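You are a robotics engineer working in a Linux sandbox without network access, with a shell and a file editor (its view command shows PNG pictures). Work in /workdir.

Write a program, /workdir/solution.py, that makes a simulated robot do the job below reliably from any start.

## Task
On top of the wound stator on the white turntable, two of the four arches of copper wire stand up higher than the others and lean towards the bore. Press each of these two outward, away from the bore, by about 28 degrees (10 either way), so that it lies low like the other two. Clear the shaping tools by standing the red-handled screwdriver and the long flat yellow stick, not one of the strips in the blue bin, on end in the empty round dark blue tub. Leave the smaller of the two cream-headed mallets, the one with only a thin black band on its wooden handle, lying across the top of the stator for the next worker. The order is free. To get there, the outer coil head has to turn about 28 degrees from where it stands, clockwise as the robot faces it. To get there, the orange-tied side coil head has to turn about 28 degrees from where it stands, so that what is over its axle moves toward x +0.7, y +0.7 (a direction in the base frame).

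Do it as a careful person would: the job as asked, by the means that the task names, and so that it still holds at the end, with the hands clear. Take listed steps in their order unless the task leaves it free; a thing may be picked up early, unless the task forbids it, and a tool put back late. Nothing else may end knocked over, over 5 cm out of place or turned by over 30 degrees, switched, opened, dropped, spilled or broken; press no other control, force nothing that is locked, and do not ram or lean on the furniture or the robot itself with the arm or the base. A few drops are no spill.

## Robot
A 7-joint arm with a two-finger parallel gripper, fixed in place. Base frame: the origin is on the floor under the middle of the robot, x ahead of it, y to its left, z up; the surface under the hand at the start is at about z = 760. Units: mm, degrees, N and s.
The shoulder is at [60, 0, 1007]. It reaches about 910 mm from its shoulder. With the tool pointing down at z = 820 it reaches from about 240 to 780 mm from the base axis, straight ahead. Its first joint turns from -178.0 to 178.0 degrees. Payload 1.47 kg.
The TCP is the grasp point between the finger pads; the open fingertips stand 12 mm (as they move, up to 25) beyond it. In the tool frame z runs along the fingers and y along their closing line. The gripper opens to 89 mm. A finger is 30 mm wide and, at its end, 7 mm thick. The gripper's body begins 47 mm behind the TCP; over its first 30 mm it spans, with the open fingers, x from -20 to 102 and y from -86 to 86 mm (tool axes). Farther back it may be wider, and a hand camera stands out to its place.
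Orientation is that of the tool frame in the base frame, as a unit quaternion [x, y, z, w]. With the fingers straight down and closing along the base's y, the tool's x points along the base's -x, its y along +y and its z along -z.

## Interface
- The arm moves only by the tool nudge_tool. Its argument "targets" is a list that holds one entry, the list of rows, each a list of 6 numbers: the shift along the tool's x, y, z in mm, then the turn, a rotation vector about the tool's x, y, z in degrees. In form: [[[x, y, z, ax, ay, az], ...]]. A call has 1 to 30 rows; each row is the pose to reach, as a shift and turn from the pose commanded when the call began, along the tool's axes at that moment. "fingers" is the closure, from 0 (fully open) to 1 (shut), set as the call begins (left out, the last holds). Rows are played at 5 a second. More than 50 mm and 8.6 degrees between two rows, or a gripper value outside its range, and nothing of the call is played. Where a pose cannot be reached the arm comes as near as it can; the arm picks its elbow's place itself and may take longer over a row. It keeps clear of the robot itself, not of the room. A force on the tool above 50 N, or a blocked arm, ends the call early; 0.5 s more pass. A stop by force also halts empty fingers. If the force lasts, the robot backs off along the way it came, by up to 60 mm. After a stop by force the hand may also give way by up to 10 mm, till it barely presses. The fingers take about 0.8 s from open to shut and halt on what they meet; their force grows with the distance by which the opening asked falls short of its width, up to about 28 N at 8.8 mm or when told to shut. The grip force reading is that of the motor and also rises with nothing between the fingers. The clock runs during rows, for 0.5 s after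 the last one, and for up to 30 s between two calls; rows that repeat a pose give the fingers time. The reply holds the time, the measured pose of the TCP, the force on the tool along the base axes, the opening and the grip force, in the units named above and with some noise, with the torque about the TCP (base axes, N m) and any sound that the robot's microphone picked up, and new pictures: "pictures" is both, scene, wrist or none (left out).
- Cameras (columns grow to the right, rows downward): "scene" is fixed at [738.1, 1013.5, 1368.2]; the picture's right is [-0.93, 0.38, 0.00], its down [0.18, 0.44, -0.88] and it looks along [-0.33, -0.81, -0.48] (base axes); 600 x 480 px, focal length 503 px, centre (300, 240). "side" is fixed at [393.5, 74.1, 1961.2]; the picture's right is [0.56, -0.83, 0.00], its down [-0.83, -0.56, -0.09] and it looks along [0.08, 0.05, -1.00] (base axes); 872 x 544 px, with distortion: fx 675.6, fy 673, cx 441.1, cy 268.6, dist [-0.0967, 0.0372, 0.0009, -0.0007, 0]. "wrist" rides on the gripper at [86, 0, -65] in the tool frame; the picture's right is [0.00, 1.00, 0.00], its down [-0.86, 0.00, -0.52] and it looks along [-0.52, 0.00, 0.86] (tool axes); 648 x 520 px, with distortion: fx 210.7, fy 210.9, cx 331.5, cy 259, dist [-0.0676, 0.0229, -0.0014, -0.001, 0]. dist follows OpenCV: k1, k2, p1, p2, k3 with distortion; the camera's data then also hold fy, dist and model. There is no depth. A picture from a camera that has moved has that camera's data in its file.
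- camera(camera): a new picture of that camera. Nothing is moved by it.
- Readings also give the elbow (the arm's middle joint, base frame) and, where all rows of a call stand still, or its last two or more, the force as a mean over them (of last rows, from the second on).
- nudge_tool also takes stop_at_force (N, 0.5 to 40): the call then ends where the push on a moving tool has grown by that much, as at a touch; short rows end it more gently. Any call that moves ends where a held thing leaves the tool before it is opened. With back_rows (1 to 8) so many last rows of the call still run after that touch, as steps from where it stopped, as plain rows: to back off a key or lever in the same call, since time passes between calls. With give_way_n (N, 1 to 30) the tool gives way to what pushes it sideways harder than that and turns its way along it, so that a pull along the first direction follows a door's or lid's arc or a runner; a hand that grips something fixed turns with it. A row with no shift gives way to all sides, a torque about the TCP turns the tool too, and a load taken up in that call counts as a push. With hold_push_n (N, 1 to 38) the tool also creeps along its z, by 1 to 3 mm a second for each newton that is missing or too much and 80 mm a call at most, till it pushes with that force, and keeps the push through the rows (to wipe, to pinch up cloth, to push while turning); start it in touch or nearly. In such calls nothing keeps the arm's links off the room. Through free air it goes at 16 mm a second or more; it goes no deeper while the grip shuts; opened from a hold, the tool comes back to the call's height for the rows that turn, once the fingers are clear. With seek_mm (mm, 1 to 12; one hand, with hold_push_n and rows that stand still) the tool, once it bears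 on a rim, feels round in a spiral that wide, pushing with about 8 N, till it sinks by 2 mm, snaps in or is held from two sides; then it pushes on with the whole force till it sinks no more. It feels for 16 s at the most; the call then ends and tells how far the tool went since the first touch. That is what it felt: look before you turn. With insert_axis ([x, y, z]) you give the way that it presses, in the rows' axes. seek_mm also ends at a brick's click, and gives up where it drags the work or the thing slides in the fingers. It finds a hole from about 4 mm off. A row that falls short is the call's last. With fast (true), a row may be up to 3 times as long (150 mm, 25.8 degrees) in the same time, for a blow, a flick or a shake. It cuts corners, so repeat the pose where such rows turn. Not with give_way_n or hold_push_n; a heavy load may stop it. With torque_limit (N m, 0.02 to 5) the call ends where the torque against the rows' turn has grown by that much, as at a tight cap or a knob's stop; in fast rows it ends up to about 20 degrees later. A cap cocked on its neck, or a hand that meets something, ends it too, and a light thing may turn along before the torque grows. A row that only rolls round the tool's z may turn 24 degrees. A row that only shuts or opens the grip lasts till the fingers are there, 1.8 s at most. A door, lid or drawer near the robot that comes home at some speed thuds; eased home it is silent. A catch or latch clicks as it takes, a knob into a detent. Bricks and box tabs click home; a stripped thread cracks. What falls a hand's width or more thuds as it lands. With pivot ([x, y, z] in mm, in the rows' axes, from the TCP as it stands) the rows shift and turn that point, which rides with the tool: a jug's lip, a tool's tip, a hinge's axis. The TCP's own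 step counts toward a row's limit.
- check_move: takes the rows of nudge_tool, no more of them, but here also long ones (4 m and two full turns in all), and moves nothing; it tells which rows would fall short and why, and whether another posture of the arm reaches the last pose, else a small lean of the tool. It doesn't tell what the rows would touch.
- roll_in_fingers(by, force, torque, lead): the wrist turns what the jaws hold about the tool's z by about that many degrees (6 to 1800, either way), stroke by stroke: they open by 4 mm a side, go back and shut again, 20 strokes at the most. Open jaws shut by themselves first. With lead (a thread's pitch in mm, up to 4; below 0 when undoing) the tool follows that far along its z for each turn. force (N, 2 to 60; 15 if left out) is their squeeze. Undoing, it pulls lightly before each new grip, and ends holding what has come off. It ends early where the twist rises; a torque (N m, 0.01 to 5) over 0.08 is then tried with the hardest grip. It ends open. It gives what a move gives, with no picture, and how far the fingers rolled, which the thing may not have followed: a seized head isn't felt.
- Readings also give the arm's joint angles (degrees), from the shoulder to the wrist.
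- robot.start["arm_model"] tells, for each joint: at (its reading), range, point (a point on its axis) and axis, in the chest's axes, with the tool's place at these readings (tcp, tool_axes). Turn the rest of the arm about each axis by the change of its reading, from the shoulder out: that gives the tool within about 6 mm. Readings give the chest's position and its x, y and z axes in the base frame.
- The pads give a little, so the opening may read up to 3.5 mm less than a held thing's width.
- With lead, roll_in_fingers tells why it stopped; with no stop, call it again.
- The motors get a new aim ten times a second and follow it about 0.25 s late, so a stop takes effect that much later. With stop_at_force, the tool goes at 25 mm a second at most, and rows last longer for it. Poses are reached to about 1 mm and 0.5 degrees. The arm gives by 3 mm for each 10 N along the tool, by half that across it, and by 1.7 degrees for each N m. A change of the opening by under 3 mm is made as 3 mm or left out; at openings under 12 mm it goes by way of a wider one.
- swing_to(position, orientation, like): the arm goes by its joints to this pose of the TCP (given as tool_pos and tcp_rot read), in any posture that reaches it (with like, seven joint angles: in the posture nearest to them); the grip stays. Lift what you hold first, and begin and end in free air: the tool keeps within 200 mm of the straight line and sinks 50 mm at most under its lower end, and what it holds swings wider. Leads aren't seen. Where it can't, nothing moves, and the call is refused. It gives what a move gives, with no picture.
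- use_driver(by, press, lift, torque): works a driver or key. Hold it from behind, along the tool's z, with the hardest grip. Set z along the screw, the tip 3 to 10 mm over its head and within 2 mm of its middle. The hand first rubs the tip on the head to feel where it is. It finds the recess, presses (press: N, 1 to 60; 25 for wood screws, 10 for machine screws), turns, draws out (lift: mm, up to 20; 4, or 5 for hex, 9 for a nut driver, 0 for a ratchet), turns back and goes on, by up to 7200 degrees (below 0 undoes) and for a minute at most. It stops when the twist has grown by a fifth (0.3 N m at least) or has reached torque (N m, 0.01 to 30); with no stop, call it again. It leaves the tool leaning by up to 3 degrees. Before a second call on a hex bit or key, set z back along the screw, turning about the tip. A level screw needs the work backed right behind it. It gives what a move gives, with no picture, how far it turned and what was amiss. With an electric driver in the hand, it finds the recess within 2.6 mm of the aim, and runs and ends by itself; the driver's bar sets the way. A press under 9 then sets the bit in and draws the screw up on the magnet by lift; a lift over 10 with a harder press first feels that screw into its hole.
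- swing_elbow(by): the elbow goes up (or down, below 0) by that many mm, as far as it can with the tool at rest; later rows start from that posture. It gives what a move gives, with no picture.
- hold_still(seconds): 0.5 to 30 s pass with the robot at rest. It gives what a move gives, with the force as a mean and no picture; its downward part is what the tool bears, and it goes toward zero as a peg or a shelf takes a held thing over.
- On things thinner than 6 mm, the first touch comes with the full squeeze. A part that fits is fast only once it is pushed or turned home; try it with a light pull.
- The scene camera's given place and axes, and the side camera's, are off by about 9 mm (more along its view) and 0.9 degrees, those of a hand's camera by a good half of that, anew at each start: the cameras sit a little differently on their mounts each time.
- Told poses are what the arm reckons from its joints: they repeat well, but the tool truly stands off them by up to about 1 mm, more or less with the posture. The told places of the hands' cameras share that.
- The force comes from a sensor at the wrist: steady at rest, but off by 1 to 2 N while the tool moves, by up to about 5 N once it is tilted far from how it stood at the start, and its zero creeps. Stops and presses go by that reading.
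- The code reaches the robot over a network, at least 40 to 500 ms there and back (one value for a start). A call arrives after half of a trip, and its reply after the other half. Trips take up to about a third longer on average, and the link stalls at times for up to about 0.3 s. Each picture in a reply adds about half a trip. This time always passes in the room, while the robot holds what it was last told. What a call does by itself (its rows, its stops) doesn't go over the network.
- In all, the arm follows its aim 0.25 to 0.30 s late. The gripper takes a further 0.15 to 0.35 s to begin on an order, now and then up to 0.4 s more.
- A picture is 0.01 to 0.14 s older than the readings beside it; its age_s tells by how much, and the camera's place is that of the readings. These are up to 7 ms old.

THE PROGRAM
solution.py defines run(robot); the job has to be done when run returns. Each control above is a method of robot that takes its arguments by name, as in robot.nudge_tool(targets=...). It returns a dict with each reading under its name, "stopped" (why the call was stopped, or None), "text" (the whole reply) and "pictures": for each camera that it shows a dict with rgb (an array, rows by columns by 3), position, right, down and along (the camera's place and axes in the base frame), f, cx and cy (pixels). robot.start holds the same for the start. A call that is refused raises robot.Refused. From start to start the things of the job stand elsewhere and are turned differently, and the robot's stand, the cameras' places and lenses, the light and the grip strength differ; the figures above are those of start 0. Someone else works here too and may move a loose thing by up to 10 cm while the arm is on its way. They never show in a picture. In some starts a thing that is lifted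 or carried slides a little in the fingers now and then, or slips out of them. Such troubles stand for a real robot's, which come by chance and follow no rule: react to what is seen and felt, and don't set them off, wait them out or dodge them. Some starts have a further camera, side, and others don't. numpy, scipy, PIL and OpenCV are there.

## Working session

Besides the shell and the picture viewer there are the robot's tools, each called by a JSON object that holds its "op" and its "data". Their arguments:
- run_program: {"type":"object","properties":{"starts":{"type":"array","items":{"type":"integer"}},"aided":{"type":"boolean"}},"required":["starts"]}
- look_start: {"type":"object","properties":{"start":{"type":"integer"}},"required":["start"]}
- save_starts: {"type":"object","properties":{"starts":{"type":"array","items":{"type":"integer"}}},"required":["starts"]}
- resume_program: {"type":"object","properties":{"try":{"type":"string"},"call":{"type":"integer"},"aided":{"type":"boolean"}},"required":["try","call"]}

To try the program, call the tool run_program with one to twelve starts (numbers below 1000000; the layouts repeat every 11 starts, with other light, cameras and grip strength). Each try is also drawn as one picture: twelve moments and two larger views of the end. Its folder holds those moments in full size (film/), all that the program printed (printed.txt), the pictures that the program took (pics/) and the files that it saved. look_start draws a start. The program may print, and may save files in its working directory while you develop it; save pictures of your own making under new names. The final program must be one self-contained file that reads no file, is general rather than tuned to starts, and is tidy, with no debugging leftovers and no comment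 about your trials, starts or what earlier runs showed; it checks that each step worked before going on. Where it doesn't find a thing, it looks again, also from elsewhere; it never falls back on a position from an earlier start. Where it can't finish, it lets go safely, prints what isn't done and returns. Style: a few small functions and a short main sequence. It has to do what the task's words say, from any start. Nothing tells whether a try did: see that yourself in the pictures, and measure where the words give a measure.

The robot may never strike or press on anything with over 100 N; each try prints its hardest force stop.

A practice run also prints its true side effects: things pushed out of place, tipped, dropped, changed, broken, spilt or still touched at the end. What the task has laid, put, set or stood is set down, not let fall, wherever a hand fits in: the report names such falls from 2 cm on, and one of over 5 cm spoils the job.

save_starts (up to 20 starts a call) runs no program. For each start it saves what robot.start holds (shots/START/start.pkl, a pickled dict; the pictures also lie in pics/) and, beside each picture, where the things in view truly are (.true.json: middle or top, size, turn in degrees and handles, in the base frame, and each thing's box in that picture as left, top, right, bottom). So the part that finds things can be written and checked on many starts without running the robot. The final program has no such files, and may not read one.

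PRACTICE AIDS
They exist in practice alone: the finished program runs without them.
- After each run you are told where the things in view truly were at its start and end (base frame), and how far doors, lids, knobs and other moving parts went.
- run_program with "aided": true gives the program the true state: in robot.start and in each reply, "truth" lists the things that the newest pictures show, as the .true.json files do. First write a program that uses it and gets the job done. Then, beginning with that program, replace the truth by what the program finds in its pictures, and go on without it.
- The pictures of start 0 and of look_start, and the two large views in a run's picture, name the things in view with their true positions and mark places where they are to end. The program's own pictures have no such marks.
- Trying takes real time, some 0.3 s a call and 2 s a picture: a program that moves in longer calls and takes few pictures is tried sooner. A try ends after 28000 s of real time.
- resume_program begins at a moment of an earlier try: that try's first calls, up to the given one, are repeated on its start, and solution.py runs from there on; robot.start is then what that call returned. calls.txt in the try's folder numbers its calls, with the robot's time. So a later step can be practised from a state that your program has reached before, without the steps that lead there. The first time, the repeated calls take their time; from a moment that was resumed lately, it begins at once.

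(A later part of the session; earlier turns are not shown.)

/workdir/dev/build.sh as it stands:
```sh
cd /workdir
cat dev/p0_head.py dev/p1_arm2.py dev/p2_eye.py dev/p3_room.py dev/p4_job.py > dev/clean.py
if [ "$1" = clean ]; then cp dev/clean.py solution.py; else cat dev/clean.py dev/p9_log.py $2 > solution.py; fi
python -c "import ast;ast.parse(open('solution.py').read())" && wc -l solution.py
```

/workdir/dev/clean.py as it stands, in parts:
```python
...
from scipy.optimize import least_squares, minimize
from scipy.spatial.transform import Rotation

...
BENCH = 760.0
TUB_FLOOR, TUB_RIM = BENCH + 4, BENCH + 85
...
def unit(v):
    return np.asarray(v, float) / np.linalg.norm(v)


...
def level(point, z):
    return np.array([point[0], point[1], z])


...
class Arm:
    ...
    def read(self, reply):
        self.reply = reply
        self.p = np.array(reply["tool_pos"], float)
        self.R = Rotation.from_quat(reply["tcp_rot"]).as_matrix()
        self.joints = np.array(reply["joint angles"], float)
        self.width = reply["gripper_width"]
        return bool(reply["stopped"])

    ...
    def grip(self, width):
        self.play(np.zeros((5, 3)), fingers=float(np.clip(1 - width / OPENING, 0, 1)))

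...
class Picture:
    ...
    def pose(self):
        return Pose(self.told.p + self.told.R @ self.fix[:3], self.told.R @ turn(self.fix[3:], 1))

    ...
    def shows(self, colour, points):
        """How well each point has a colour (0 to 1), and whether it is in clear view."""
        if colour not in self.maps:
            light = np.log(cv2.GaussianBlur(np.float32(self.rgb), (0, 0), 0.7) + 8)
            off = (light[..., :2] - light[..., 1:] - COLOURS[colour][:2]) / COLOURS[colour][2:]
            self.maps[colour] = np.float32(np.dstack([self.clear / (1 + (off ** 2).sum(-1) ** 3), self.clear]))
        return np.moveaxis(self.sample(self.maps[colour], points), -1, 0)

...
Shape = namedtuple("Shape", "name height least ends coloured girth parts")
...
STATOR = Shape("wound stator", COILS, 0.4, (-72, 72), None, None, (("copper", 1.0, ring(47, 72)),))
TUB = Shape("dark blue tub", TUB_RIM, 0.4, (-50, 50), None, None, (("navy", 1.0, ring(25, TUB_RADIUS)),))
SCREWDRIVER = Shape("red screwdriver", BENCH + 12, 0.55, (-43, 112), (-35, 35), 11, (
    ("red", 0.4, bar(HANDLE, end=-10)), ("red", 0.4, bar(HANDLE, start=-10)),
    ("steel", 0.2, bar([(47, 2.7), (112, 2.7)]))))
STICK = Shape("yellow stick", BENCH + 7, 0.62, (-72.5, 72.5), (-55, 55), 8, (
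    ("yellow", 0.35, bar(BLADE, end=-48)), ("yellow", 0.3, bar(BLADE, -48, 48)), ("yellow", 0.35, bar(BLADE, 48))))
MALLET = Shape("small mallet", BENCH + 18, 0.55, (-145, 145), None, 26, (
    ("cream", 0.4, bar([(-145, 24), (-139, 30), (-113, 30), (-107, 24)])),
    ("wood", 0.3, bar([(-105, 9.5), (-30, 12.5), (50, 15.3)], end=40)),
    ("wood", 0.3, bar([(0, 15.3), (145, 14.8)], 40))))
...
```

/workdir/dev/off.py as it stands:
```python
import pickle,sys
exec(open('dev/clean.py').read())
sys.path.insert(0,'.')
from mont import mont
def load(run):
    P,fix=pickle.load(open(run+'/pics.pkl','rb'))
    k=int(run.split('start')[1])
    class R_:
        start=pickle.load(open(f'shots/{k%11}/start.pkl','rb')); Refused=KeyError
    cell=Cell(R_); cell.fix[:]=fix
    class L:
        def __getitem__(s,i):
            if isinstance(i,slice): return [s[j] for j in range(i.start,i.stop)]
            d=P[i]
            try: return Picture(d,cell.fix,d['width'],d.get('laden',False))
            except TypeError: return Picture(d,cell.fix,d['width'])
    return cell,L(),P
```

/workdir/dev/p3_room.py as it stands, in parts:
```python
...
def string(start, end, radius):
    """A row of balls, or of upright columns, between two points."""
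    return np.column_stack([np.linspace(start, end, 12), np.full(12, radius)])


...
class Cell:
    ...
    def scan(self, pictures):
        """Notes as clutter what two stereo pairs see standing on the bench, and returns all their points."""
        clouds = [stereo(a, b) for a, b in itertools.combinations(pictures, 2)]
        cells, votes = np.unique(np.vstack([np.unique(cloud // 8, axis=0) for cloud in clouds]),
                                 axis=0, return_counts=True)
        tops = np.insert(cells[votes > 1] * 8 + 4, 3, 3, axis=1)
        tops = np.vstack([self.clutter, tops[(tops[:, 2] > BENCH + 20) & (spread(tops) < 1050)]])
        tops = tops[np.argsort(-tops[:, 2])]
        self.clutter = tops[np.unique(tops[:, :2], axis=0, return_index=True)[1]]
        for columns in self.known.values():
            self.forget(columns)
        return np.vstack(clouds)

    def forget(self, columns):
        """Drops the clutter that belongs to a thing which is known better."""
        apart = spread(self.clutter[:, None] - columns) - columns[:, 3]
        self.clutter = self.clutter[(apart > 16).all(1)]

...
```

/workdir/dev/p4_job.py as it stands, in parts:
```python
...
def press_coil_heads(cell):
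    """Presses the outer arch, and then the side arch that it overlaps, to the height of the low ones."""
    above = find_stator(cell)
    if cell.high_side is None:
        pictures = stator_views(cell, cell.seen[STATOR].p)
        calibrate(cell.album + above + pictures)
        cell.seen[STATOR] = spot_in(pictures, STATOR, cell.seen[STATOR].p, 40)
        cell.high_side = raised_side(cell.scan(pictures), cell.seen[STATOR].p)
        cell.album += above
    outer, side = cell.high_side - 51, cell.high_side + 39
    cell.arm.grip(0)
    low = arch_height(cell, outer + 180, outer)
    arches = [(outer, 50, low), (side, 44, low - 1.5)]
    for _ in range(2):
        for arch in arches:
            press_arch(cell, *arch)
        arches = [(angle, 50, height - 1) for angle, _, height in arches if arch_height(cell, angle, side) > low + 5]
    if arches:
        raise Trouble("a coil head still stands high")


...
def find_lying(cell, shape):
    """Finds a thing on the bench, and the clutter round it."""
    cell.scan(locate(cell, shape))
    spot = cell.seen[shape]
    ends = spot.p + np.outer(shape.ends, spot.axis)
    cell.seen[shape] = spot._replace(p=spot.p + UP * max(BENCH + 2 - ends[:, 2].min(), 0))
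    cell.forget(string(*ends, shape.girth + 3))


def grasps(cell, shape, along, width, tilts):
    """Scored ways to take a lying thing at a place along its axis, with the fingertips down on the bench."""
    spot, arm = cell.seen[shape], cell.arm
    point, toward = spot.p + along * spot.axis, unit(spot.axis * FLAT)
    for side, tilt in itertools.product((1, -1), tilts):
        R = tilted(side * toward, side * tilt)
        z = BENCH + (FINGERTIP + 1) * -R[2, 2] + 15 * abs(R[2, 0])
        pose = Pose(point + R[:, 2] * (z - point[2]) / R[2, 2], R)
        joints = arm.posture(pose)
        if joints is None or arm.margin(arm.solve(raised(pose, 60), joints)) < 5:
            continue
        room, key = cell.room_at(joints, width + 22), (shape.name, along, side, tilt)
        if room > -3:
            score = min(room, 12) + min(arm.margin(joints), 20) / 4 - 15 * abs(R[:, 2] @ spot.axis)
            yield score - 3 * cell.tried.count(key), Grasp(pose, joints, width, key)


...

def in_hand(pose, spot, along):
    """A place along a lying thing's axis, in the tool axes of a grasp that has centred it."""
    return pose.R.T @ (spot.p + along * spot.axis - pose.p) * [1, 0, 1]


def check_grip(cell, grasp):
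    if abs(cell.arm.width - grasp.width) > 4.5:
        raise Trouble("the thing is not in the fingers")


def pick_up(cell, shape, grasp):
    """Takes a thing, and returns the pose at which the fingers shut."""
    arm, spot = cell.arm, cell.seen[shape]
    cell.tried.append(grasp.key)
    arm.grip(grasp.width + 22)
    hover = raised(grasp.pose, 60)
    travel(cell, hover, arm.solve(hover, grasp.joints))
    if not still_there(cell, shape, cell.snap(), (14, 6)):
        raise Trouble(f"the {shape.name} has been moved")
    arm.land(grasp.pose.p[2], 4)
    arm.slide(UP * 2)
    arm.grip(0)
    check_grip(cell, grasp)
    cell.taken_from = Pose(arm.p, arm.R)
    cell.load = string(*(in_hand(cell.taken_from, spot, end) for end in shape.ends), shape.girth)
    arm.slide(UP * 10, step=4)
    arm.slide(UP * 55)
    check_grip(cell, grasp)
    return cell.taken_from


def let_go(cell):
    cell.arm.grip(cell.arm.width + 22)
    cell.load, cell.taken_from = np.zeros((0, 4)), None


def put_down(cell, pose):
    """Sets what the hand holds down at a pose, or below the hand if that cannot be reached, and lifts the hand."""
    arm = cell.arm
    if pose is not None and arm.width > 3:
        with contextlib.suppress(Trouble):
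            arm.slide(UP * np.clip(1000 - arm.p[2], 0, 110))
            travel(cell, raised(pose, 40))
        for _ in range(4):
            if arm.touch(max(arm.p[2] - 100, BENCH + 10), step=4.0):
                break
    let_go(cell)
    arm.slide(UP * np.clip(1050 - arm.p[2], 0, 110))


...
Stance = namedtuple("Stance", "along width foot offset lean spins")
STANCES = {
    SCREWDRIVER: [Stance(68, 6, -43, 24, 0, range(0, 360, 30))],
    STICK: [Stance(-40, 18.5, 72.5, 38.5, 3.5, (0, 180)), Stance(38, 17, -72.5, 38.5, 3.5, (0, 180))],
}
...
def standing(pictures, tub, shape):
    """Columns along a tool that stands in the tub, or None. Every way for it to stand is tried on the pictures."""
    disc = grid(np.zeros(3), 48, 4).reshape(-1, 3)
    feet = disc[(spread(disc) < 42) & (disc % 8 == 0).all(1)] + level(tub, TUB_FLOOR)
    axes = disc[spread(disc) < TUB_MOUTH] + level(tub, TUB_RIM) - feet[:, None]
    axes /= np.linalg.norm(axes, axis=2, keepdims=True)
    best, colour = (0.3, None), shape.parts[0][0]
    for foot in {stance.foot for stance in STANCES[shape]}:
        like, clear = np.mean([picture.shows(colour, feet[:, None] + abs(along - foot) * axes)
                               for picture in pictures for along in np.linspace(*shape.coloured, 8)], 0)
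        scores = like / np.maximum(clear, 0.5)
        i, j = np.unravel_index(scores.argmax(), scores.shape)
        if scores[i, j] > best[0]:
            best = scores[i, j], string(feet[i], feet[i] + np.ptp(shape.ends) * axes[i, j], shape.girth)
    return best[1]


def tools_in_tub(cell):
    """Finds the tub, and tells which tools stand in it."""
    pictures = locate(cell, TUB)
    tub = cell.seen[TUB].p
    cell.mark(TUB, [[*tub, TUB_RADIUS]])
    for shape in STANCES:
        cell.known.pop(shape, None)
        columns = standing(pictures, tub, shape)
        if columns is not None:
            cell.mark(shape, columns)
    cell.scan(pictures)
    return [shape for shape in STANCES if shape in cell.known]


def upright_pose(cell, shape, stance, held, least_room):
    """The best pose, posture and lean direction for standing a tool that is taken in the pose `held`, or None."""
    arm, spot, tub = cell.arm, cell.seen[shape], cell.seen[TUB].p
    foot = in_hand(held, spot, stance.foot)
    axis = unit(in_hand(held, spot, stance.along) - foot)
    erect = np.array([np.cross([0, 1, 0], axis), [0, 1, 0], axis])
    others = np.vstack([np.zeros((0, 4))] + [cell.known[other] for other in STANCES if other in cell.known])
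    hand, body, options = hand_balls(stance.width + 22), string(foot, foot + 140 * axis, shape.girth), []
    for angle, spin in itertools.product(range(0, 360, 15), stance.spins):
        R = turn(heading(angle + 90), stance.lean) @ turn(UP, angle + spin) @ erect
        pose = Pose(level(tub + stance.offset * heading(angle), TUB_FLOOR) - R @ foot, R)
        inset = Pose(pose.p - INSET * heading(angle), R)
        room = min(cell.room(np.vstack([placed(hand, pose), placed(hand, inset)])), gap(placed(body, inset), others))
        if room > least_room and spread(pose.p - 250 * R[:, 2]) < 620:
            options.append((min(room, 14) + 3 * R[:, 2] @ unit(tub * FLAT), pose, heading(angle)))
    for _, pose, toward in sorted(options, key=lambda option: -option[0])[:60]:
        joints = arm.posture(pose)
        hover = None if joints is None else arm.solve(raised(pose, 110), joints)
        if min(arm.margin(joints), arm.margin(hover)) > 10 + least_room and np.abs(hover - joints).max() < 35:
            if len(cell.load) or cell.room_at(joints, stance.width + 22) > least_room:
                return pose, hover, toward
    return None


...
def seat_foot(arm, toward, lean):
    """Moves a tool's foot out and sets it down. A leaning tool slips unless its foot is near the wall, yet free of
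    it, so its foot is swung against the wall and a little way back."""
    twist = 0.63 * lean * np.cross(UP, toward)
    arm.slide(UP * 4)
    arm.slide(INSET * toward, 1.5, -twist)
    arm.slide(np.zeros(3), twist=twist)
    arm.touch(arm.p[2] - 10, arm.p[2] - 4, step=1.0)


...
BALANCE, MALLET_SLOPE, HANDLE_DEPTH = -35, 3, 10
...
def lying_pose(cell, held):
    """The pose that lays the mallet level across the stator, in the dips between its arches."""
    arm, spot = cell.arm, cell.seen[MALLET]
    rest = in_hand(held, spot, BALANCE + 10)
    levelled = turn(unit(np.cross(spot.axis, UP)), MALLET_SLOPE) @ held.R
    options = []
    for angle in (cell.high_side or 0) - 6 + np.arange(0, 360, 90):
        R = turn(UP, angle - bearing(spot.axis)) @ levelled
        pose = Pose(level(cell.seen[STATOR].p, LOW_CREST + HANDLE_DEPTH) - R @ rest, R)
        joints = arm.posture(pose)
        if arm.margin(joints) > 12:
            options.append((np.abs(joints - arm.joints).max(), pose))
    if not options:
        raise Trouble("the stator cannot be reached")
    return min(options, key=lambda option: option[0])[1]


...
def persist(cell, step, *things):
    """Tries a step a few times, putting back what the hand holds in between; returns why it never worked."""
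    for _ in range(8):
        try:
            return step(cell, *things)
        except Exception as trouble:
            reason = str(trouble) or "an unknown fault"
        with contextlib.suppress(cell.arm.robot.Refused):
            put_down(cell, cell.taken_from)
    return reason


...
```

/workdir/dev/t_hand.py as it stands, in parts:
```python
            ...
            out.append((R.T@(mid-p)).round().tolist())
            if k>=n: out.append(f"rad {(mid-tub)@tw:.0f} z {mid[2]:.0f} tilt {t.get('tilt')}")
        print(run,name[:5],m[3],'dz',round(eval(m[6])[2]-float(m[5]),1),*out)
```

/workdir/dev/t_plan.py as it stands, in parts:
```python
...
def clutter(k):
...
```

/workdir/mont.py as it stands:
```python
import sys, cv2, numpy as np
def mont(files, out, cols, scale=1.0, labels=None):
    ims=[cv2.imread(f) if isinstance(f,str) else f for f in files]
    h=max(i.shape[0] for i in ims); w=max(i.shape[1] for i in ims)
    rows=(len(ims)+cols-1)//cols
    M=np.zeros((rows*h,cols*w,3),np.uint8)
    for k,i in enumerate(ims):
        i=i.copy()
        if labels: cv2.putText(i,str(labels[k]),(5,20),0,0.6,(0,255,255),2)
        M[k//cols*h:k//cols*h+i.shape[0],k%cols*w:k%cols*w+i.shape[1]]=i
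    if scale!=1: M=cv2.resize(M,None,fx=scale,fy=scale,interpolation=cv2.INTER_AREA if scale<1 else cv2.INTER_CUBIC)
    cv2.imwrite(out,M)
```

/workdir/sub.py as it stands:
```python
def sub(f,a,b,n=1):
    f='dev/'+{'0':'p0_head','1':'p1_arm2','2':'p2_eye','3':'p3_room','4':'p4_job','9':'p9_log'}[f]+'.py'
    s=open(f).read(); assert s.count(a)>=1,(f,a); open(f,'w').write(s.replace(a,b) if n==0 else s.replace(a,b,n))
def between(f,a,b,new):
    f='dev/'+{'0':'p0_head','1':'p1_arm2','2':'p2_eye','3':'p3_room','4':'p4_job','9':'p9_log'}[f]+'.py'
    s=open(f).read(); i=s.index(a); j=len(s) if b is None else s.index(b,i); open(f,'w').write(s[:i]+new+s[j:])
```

View /workdir/v/h.png

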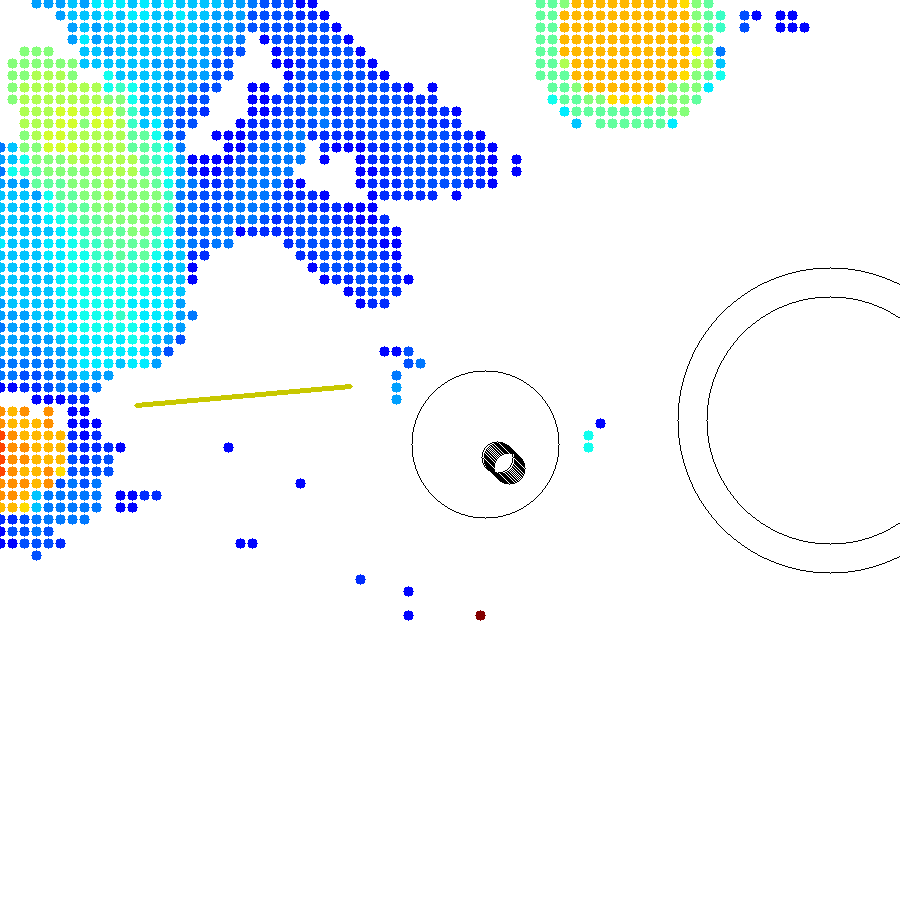

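```bash
cd /workdir; python - <<'E'
from sub import *
sub('3','''        tops = np.insert(cells[votes > 1] * 8 + 4, 3, 3, axis=1)
''','''        cells = cells[votes > 1]
        company = KDTree(cells).query_ball_point(cells, 2.1, return_length=True)
        tops = np.insert(cells[company > 3] * 8 + 4, 3, 3, axis=1)
''')
sub('0','from scipy.spatial.transform','from scipy.spatial import KDTree\nfrom scipy.spatial.transform')
between('4','    best, colour = (0.3, None)','def tools_in_tub','''    best, colour = (0.3, None), shape.parts[0][0]
    for foot in {stance.foot for stance in STANCES[shape]}:
        like, clear = np.mean([picture.shows(colour, feet[:, None] + abs(along - foot) * axes)
                               for picture in pictures for along in np.linspace(*shape.coloured, 8)], 0)
        scores = like / np.maximum(clear, 0.5)
        if scores.max() > best[0]:
            i, j = np.nonzero(scores > 0.88 * scores.max())
            start = feet[i].mean(0)
            best = scores.max(), string(start, start + np.ptp(shape.ends) * unit(axes[i, j].mean(0)), shape.girth)
    return best[1]


''')
sub('2','TUB = Shape("dark blue tub", TUB_RIM, 0.4,','TUB = Shape("dark blue tub", TUB_RIM, 0.22,')
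E
sh dev/build.sh; cat > dev/t_st.py <<'E'
exec(open('dev/off.py').read())
import re
for run in sys.argv[1:]:
    cell,L,P=load('runs/'+run); log=open(f'runs/{run}/log.txt').read(); out=[]
    ms=list(re.finditer(r'spot_in \[\[#(\d+) #\d+ #(\d+)\] tub .*?-> Spot\(\[(.*?)\].* s 0\.[3-9]',log))
    for m in (ms[-2],ms[-1]):
        i=int(m[1]); tub=np.array(eval(m[3])); T={t['name']:t for t in P[i+2]['truth']}
        for shape,name in ((SCREWDRIVER,'red screwdriver'),(STICK,'yellow slot stick')):
            c=standing(L[i:i+3],tub,shape)
            if c is None: out.append('-'); continue
            a=unit(c[-1,:3]-c[0,:3]); t=T[name]
            out.append(f"{name[0]} off {np.linalg.norm(c[:,:3].mean(0)-t['centre']):.0f} tilt {np.degrees(np.arccos(a[2])):.0f}/{abs(t['tilt']-90)}")
    print(run,' | '.join(out))
E
python dev/t_st.py 022_start{11,12,13,14,15,16,17,18,19,20,21} 015_start{1,7,9}; python /tmp/a.py
```

```text
1061 solution.py
022_start11 r off 1 tilt 2/0 | - | r off 1 tilt 3/0 | y off 1 tilt 4/6
022_start12 r off 2 tilt 6/0 | - | r off 3 tilt 5/0 | -
022_start13 r off 1 tilt 3/0 | - | r off 1 tilt 3/0 | y off 1 tilt 4/6
022_start14 r off 3 tilt 4/0 | - | r off 2 tilt 4/0 | y off 3 tilt 5/6
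022_start15 r off 1 tilt 5/0 | - | r off 2 tilt 5/0 | y off 1 tilt 5/7
022_start16 r off 5 tilt 4/0 | y off 17 tilt 19/45 | r off 9 tilt 1/0 | y off 18 tilt 18/45
022_start17 r off 2 tilt 3/0 | - | r off 3 tilt 2/0 | y off 2 tilt 5/11
022_start18 r off 1 tilt 2/0 | - | r off 1 tilt 3/0 | y off 20 tilt 19/46
022_start19 r off 4 tilt 3/0 | y off 21 tilt 16/45 | r off 6 tilt 9/0 | y off 20 tilt 22/45
022_start20 r off 1 tilt 4/0 | - | r off 1 tilt 3/0 | y off 2 tilt 5/7
022_start21 r off 2 tilt 4/0 | - | r off 2 tilt 4/0 | y off 18 tilt 16/43
015_start1 r off 1 tilt 4/0 | - | r off 2 tilt 4/0 | y off 20 tilt 19/46
015_start7 r off 2 tilt 7/0 | - | r off 3 tilt 5/0 | y off 21 tilt 17/46
015_start9 r off 4 tilt 6/0 | - | r off 4 tilt 4/0 | y off 17 tilt 18/41
15.9 ('yellow stick', -40, 1, np.float64(0.0)) [False, False, False, True]
15.5 ('yellow stick', -40, 1, np.float64(10.0)) [False, True, True, True]
-0.5 ('yellow stick', -40, 1, np.float64(20.0)) [True, True, True, True]
5.1 ('yellow stick', -40, -1, np.float64(0.0)) [True, True, True, True]
```

```bash
cd /workdir; python - <<'E'
from sub import *
sub('4','Stance(-40, 18.5, 72.5, 38.5, 3.5, (0, 180)), Stance(38, 17, -72.5, 38.5, 3.5, (0, 180))','Stance(-40, 18.5, 72.5, 34, 8, (0, 180)), Stance(38, 17, -72.5, 33, 8, (0, 180))')
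sub('4','twist = 0.63 * lean','twist = 0.4 * lean')
between('4','    spot = cell.seen[shape]\n    ends = spot.p','def grasps','''    spot = cell.seen[shape]
    cell.forget(string(*(spot.p + np.outer(shape.ends, spot.axis)), shape.girth + 3))


''')
between('4','def in_hand','def check_grip','''def in_hand(cell, shape, pose, along):
    """A place along the axis of a thing whose lower end is on the bench, in the axes of a grasp that has centred it."""
    spot = cell.seen[shape]
    middle = level(spot.p, BENCH + 2 - min(spot.axis[2] * end for end in shape.ends))
    return pose.R.T @ (middle + along * spot.axis - pose.p) * [1, 0, 1]


''')
sub('4','''    arm, spot = cell.arm, cell.seen[shape]
    cell.tried.append''','''    arm = cell.arm
    cell.tried.append''')
sub('4','in_hand(cell.taken_from, spot, end)','in_hand(cell, shape, cell.taken_from, end)')
sub('4','''    arm, spot, tub = cell.arm, cell.seen[shape], cell.seen[TUB].p
    foot = in_hand(held, spot, stance.foot)
    axis = unit(in_hand(held, spot, stance.along) - foot)''','''    arm, tub = cell.arm, cell.seen[TUB].p
    foot = in_hand(cell, shape, held, stance.foot)
    axis = unit(in_hand(cell, shape, held, stance.along) - foot)''')
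sub('4','in_hand(held, spot, BALANCE + 10)','in_hand(cell, MALLET, held, BALANCE + 10)')
sub('4','''def let_go(cell):
    cell.arm.grip(cell.arm.width + 22)
''','''def let_go(cell):
    """Opens the fingers a little, so that the thing settles between them, and then wide."""
    for by in (4, 18):
        cell.arm.grip(cell.arm.width + by)
''')
sub('4','''            put_down(cell, cell.taken_from)
''','''            put_down(cell, cell.taken_from)
        cell.clutter = cell.clutter[:0]
''')
E
sed -i 's/out.append(f"rad {(mid-tub)@tw:.0f}/out.append(f"rad {(mid-tub)@unit(tw):.0f}/' dev/t_hand.py; sh dev/build.sh; grep -n "in_hand" dev/t_plan.py;  OMP_NUM_THREADS=1 timeout 550 python dev/t_plan.py 0 2>&1 | tail -15; grep -h -A3 "lying_pose" runs/022*/log.txt | grep "land" | cut -c1-70 | awk '{print $4, $12}' | tr '\n' ';'
```

```text
1064 solution.py
0/0 j2 -40 z 1220 moves 120 room -0 cpu 9 ['red g74 cam1 r28', 'yel g103 cam1 r24']
1/0 j2 -49 z 1220 moves 113 room -2 cpu 11 ['red g84 cam-1 r17', 'yel g83 cam-1 r25']
2/0 j2 -49 z 1220 moves 110 room -0 cpu 7 ['red g94 cam1 r18', 'yel g83 cam-1 r25']
3/0 j2 -46 z 1220 moves 132 room -0 cpu 11 ['put down', '!the hand has no room to take the red screwdriver to the tub', 'red g94 cam1 r18', 'yel g83 cam-1 r25']
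4/0 j2 -42 z 1220 moves 119 room 2 cpu 8 ['red g94 cam1 r18', 'yel g83 cam-1 r25']
5/0 j2 -49 z 1220 moves 113 room -0 cpu 7 ['red g64 cam1 r25', 'yel g103 cam1 r24']
6/0 j2 -43 z 1220 moves 112 room -0 cpu 7 ['red g94 cam1 r18', 'yel g103 cam1 r24']
7/0 j2 -43 z 1220 moves 106 room -0 cpu 8 ['red g94 cam1 r18', 'yel g83 cam-1 r25']
8/0 j2 -48 z 1220 moves 111 room -0 cpu 6 ['red g94 cam1 r18', 'yel g93 cam1 r33']
9/0 j2 -35 z 1223 moves 117 room -0 cpu 6 ['red g94 cam1 r18', 'yel g83 cam-1 r25']
10/0 j2 -40 z 1220 moves 124 room -0 cpu 7 ['red g84 cam1 r23', 'yel g103 cam1 r24']
986.7 993.4];987.3 996.5];988.9 991.1];987.4 993.5];989.2 993.6];985.1 995.3];986.2 995.9];985.0 991.6];985.9 995.1];988.4 993.6];991.4 992.2];
```

```bash
cd /workdir; grep -h "arch_height\|press_arch" runs/022_start{11,13,14}/log.txt runs/015_start3/log.txt | cut -c1-100; python - <<'E'
from sub import *
sub('4','(side, 44, low - 1.5)]','(side, 44, low - 2.7)]')
sub('4','[(angle, 50, height - 1) for angle, _, height in arches if','[(angle, 50, low - 0.5) for angle, _, _ in arches if')
E
sh dev/build.sh
```

```text
62.0 arch_height [ 127.2 -52.8] -> 975.6 | p [488.2, 137.0, 1042.1] F [-0.4, 0.2, -0.1] w 0.0
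83.5 press_arch [ -52.8 50 975.6] -> None | p [561.8, 41.2, 1034.6] F [-0.3, -0.1, -0.3] w 0.0
104.5 press_arch [ 37.2 44 974.1] -> None | p [570.1, 134.9, 1032.1] F [-0.4, -0.2, -0.6] w 0.0
113.6 arch_height [ -52.8 37.2] -> 973.2 | p [550.6, 55.1, 1042.1] F [-0.3, -0.1, -0.1] w 0.0
122.1 arch_height [ 37.2 37.2] -> 979.9 | p [561.0, 127.2, 1041.6] F [-0.1, -0.1, -0.5] w 0.0
66.5 arch_height [ 139.7 -40.3] -> 975.3 | p [429.6, 180.3, 1041.8] F [0.1, 0.2, 0.0] w 0.0
86.2 press_arch [ -40.3 50 975.3] -> None | p [522.3, 101.9, 1036.6] F [0.1, 0.4, 0.1] w 0.0
106.9 press_arch [ 49.7 44 973.8] -> None | p [510.7, 195.2, 1036.2] F [0.0, 0.3, -0.1] w 0.0
116.5 arch_height [ -40.3 49.7] -> 969.5 | p [508.7, 113.4, 1042.4] F [0.0, 0.3, -0.2] w 0.0
126.8 arch_height [ 49.7 49.7] -> 976.8 | p [502.9, 187.1, 1041.7] F [-0.1, 0.4, -0.1] w 0.0
68.4 arch_height [ 86.4 -93.6] -> 975.6 | p [510.3, -175.7, 1042.7] F [0.0, 0.1, -0.2] w 0.0
87.8 press_arch [ -93.6 50 975.6] -> None | p [503.2, -297.3, 1035.0] F [-0.2, 0.0, -0.2] w 0.0
108.3 press_arch [ -3.6 44 974.1] -> None | p [571.2, -231.8, 1032.3] F [-0.2, 0.1, -0.2] w 0.0
117.2 arch_height [ -93.6 -3.6] -> 974.2 | p [503.9, -280.0, 1042.4] F [-0.1, 0.1, -0.1] w 0.0
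125.5 arch_height [ -3.6 -3.6] -> 980.4 | p [559.6, -231.2, 1042.5] F [-0.3, 0.1, -0.2] w 0.0
67.0 arch_height [ 90.2 -89.8] -> 975.6 | p [506.5, -176.4, 1041.7] F [0.1, -0.1, -0.1] w 0.0
87.8 press_arch [ -89.8 50 975.6] -> None | p [506.9, -298.0, 1034.5] F [-0.1, 0.0, 0.1] w 0.0
109.5 press_arch [ 0.2 44 974.1] -> None | p [570.1, -228.2, 1031.5] F [0.0, 0.0, 0.0] w 0.0
118.8 arch_height [ -89.8 0.2] -> 973.9 | p [507.1, -280.6, 1041.9] F [0.0, 0.2, 0.0] w 0.0
127.6 arch_height [ 0.2 0.2] -> 981.4 | p [558.6, -228.3, 1042.6] F [-0.1, 0.2, 0.0] w 0.0
149.2 press_arch [ 0.2 50 973.1] -> None | p [577.0, -228.6, 1029.7] F [0.0, 0.4, 0.1] w 0.0
158.8 arch_height [ 0.2 0.2] -> 972.8 | p [558.8, -228.3, 1041.9] F [0.0, 0.3, 0.0] w 0.0
1064 solution.py
```

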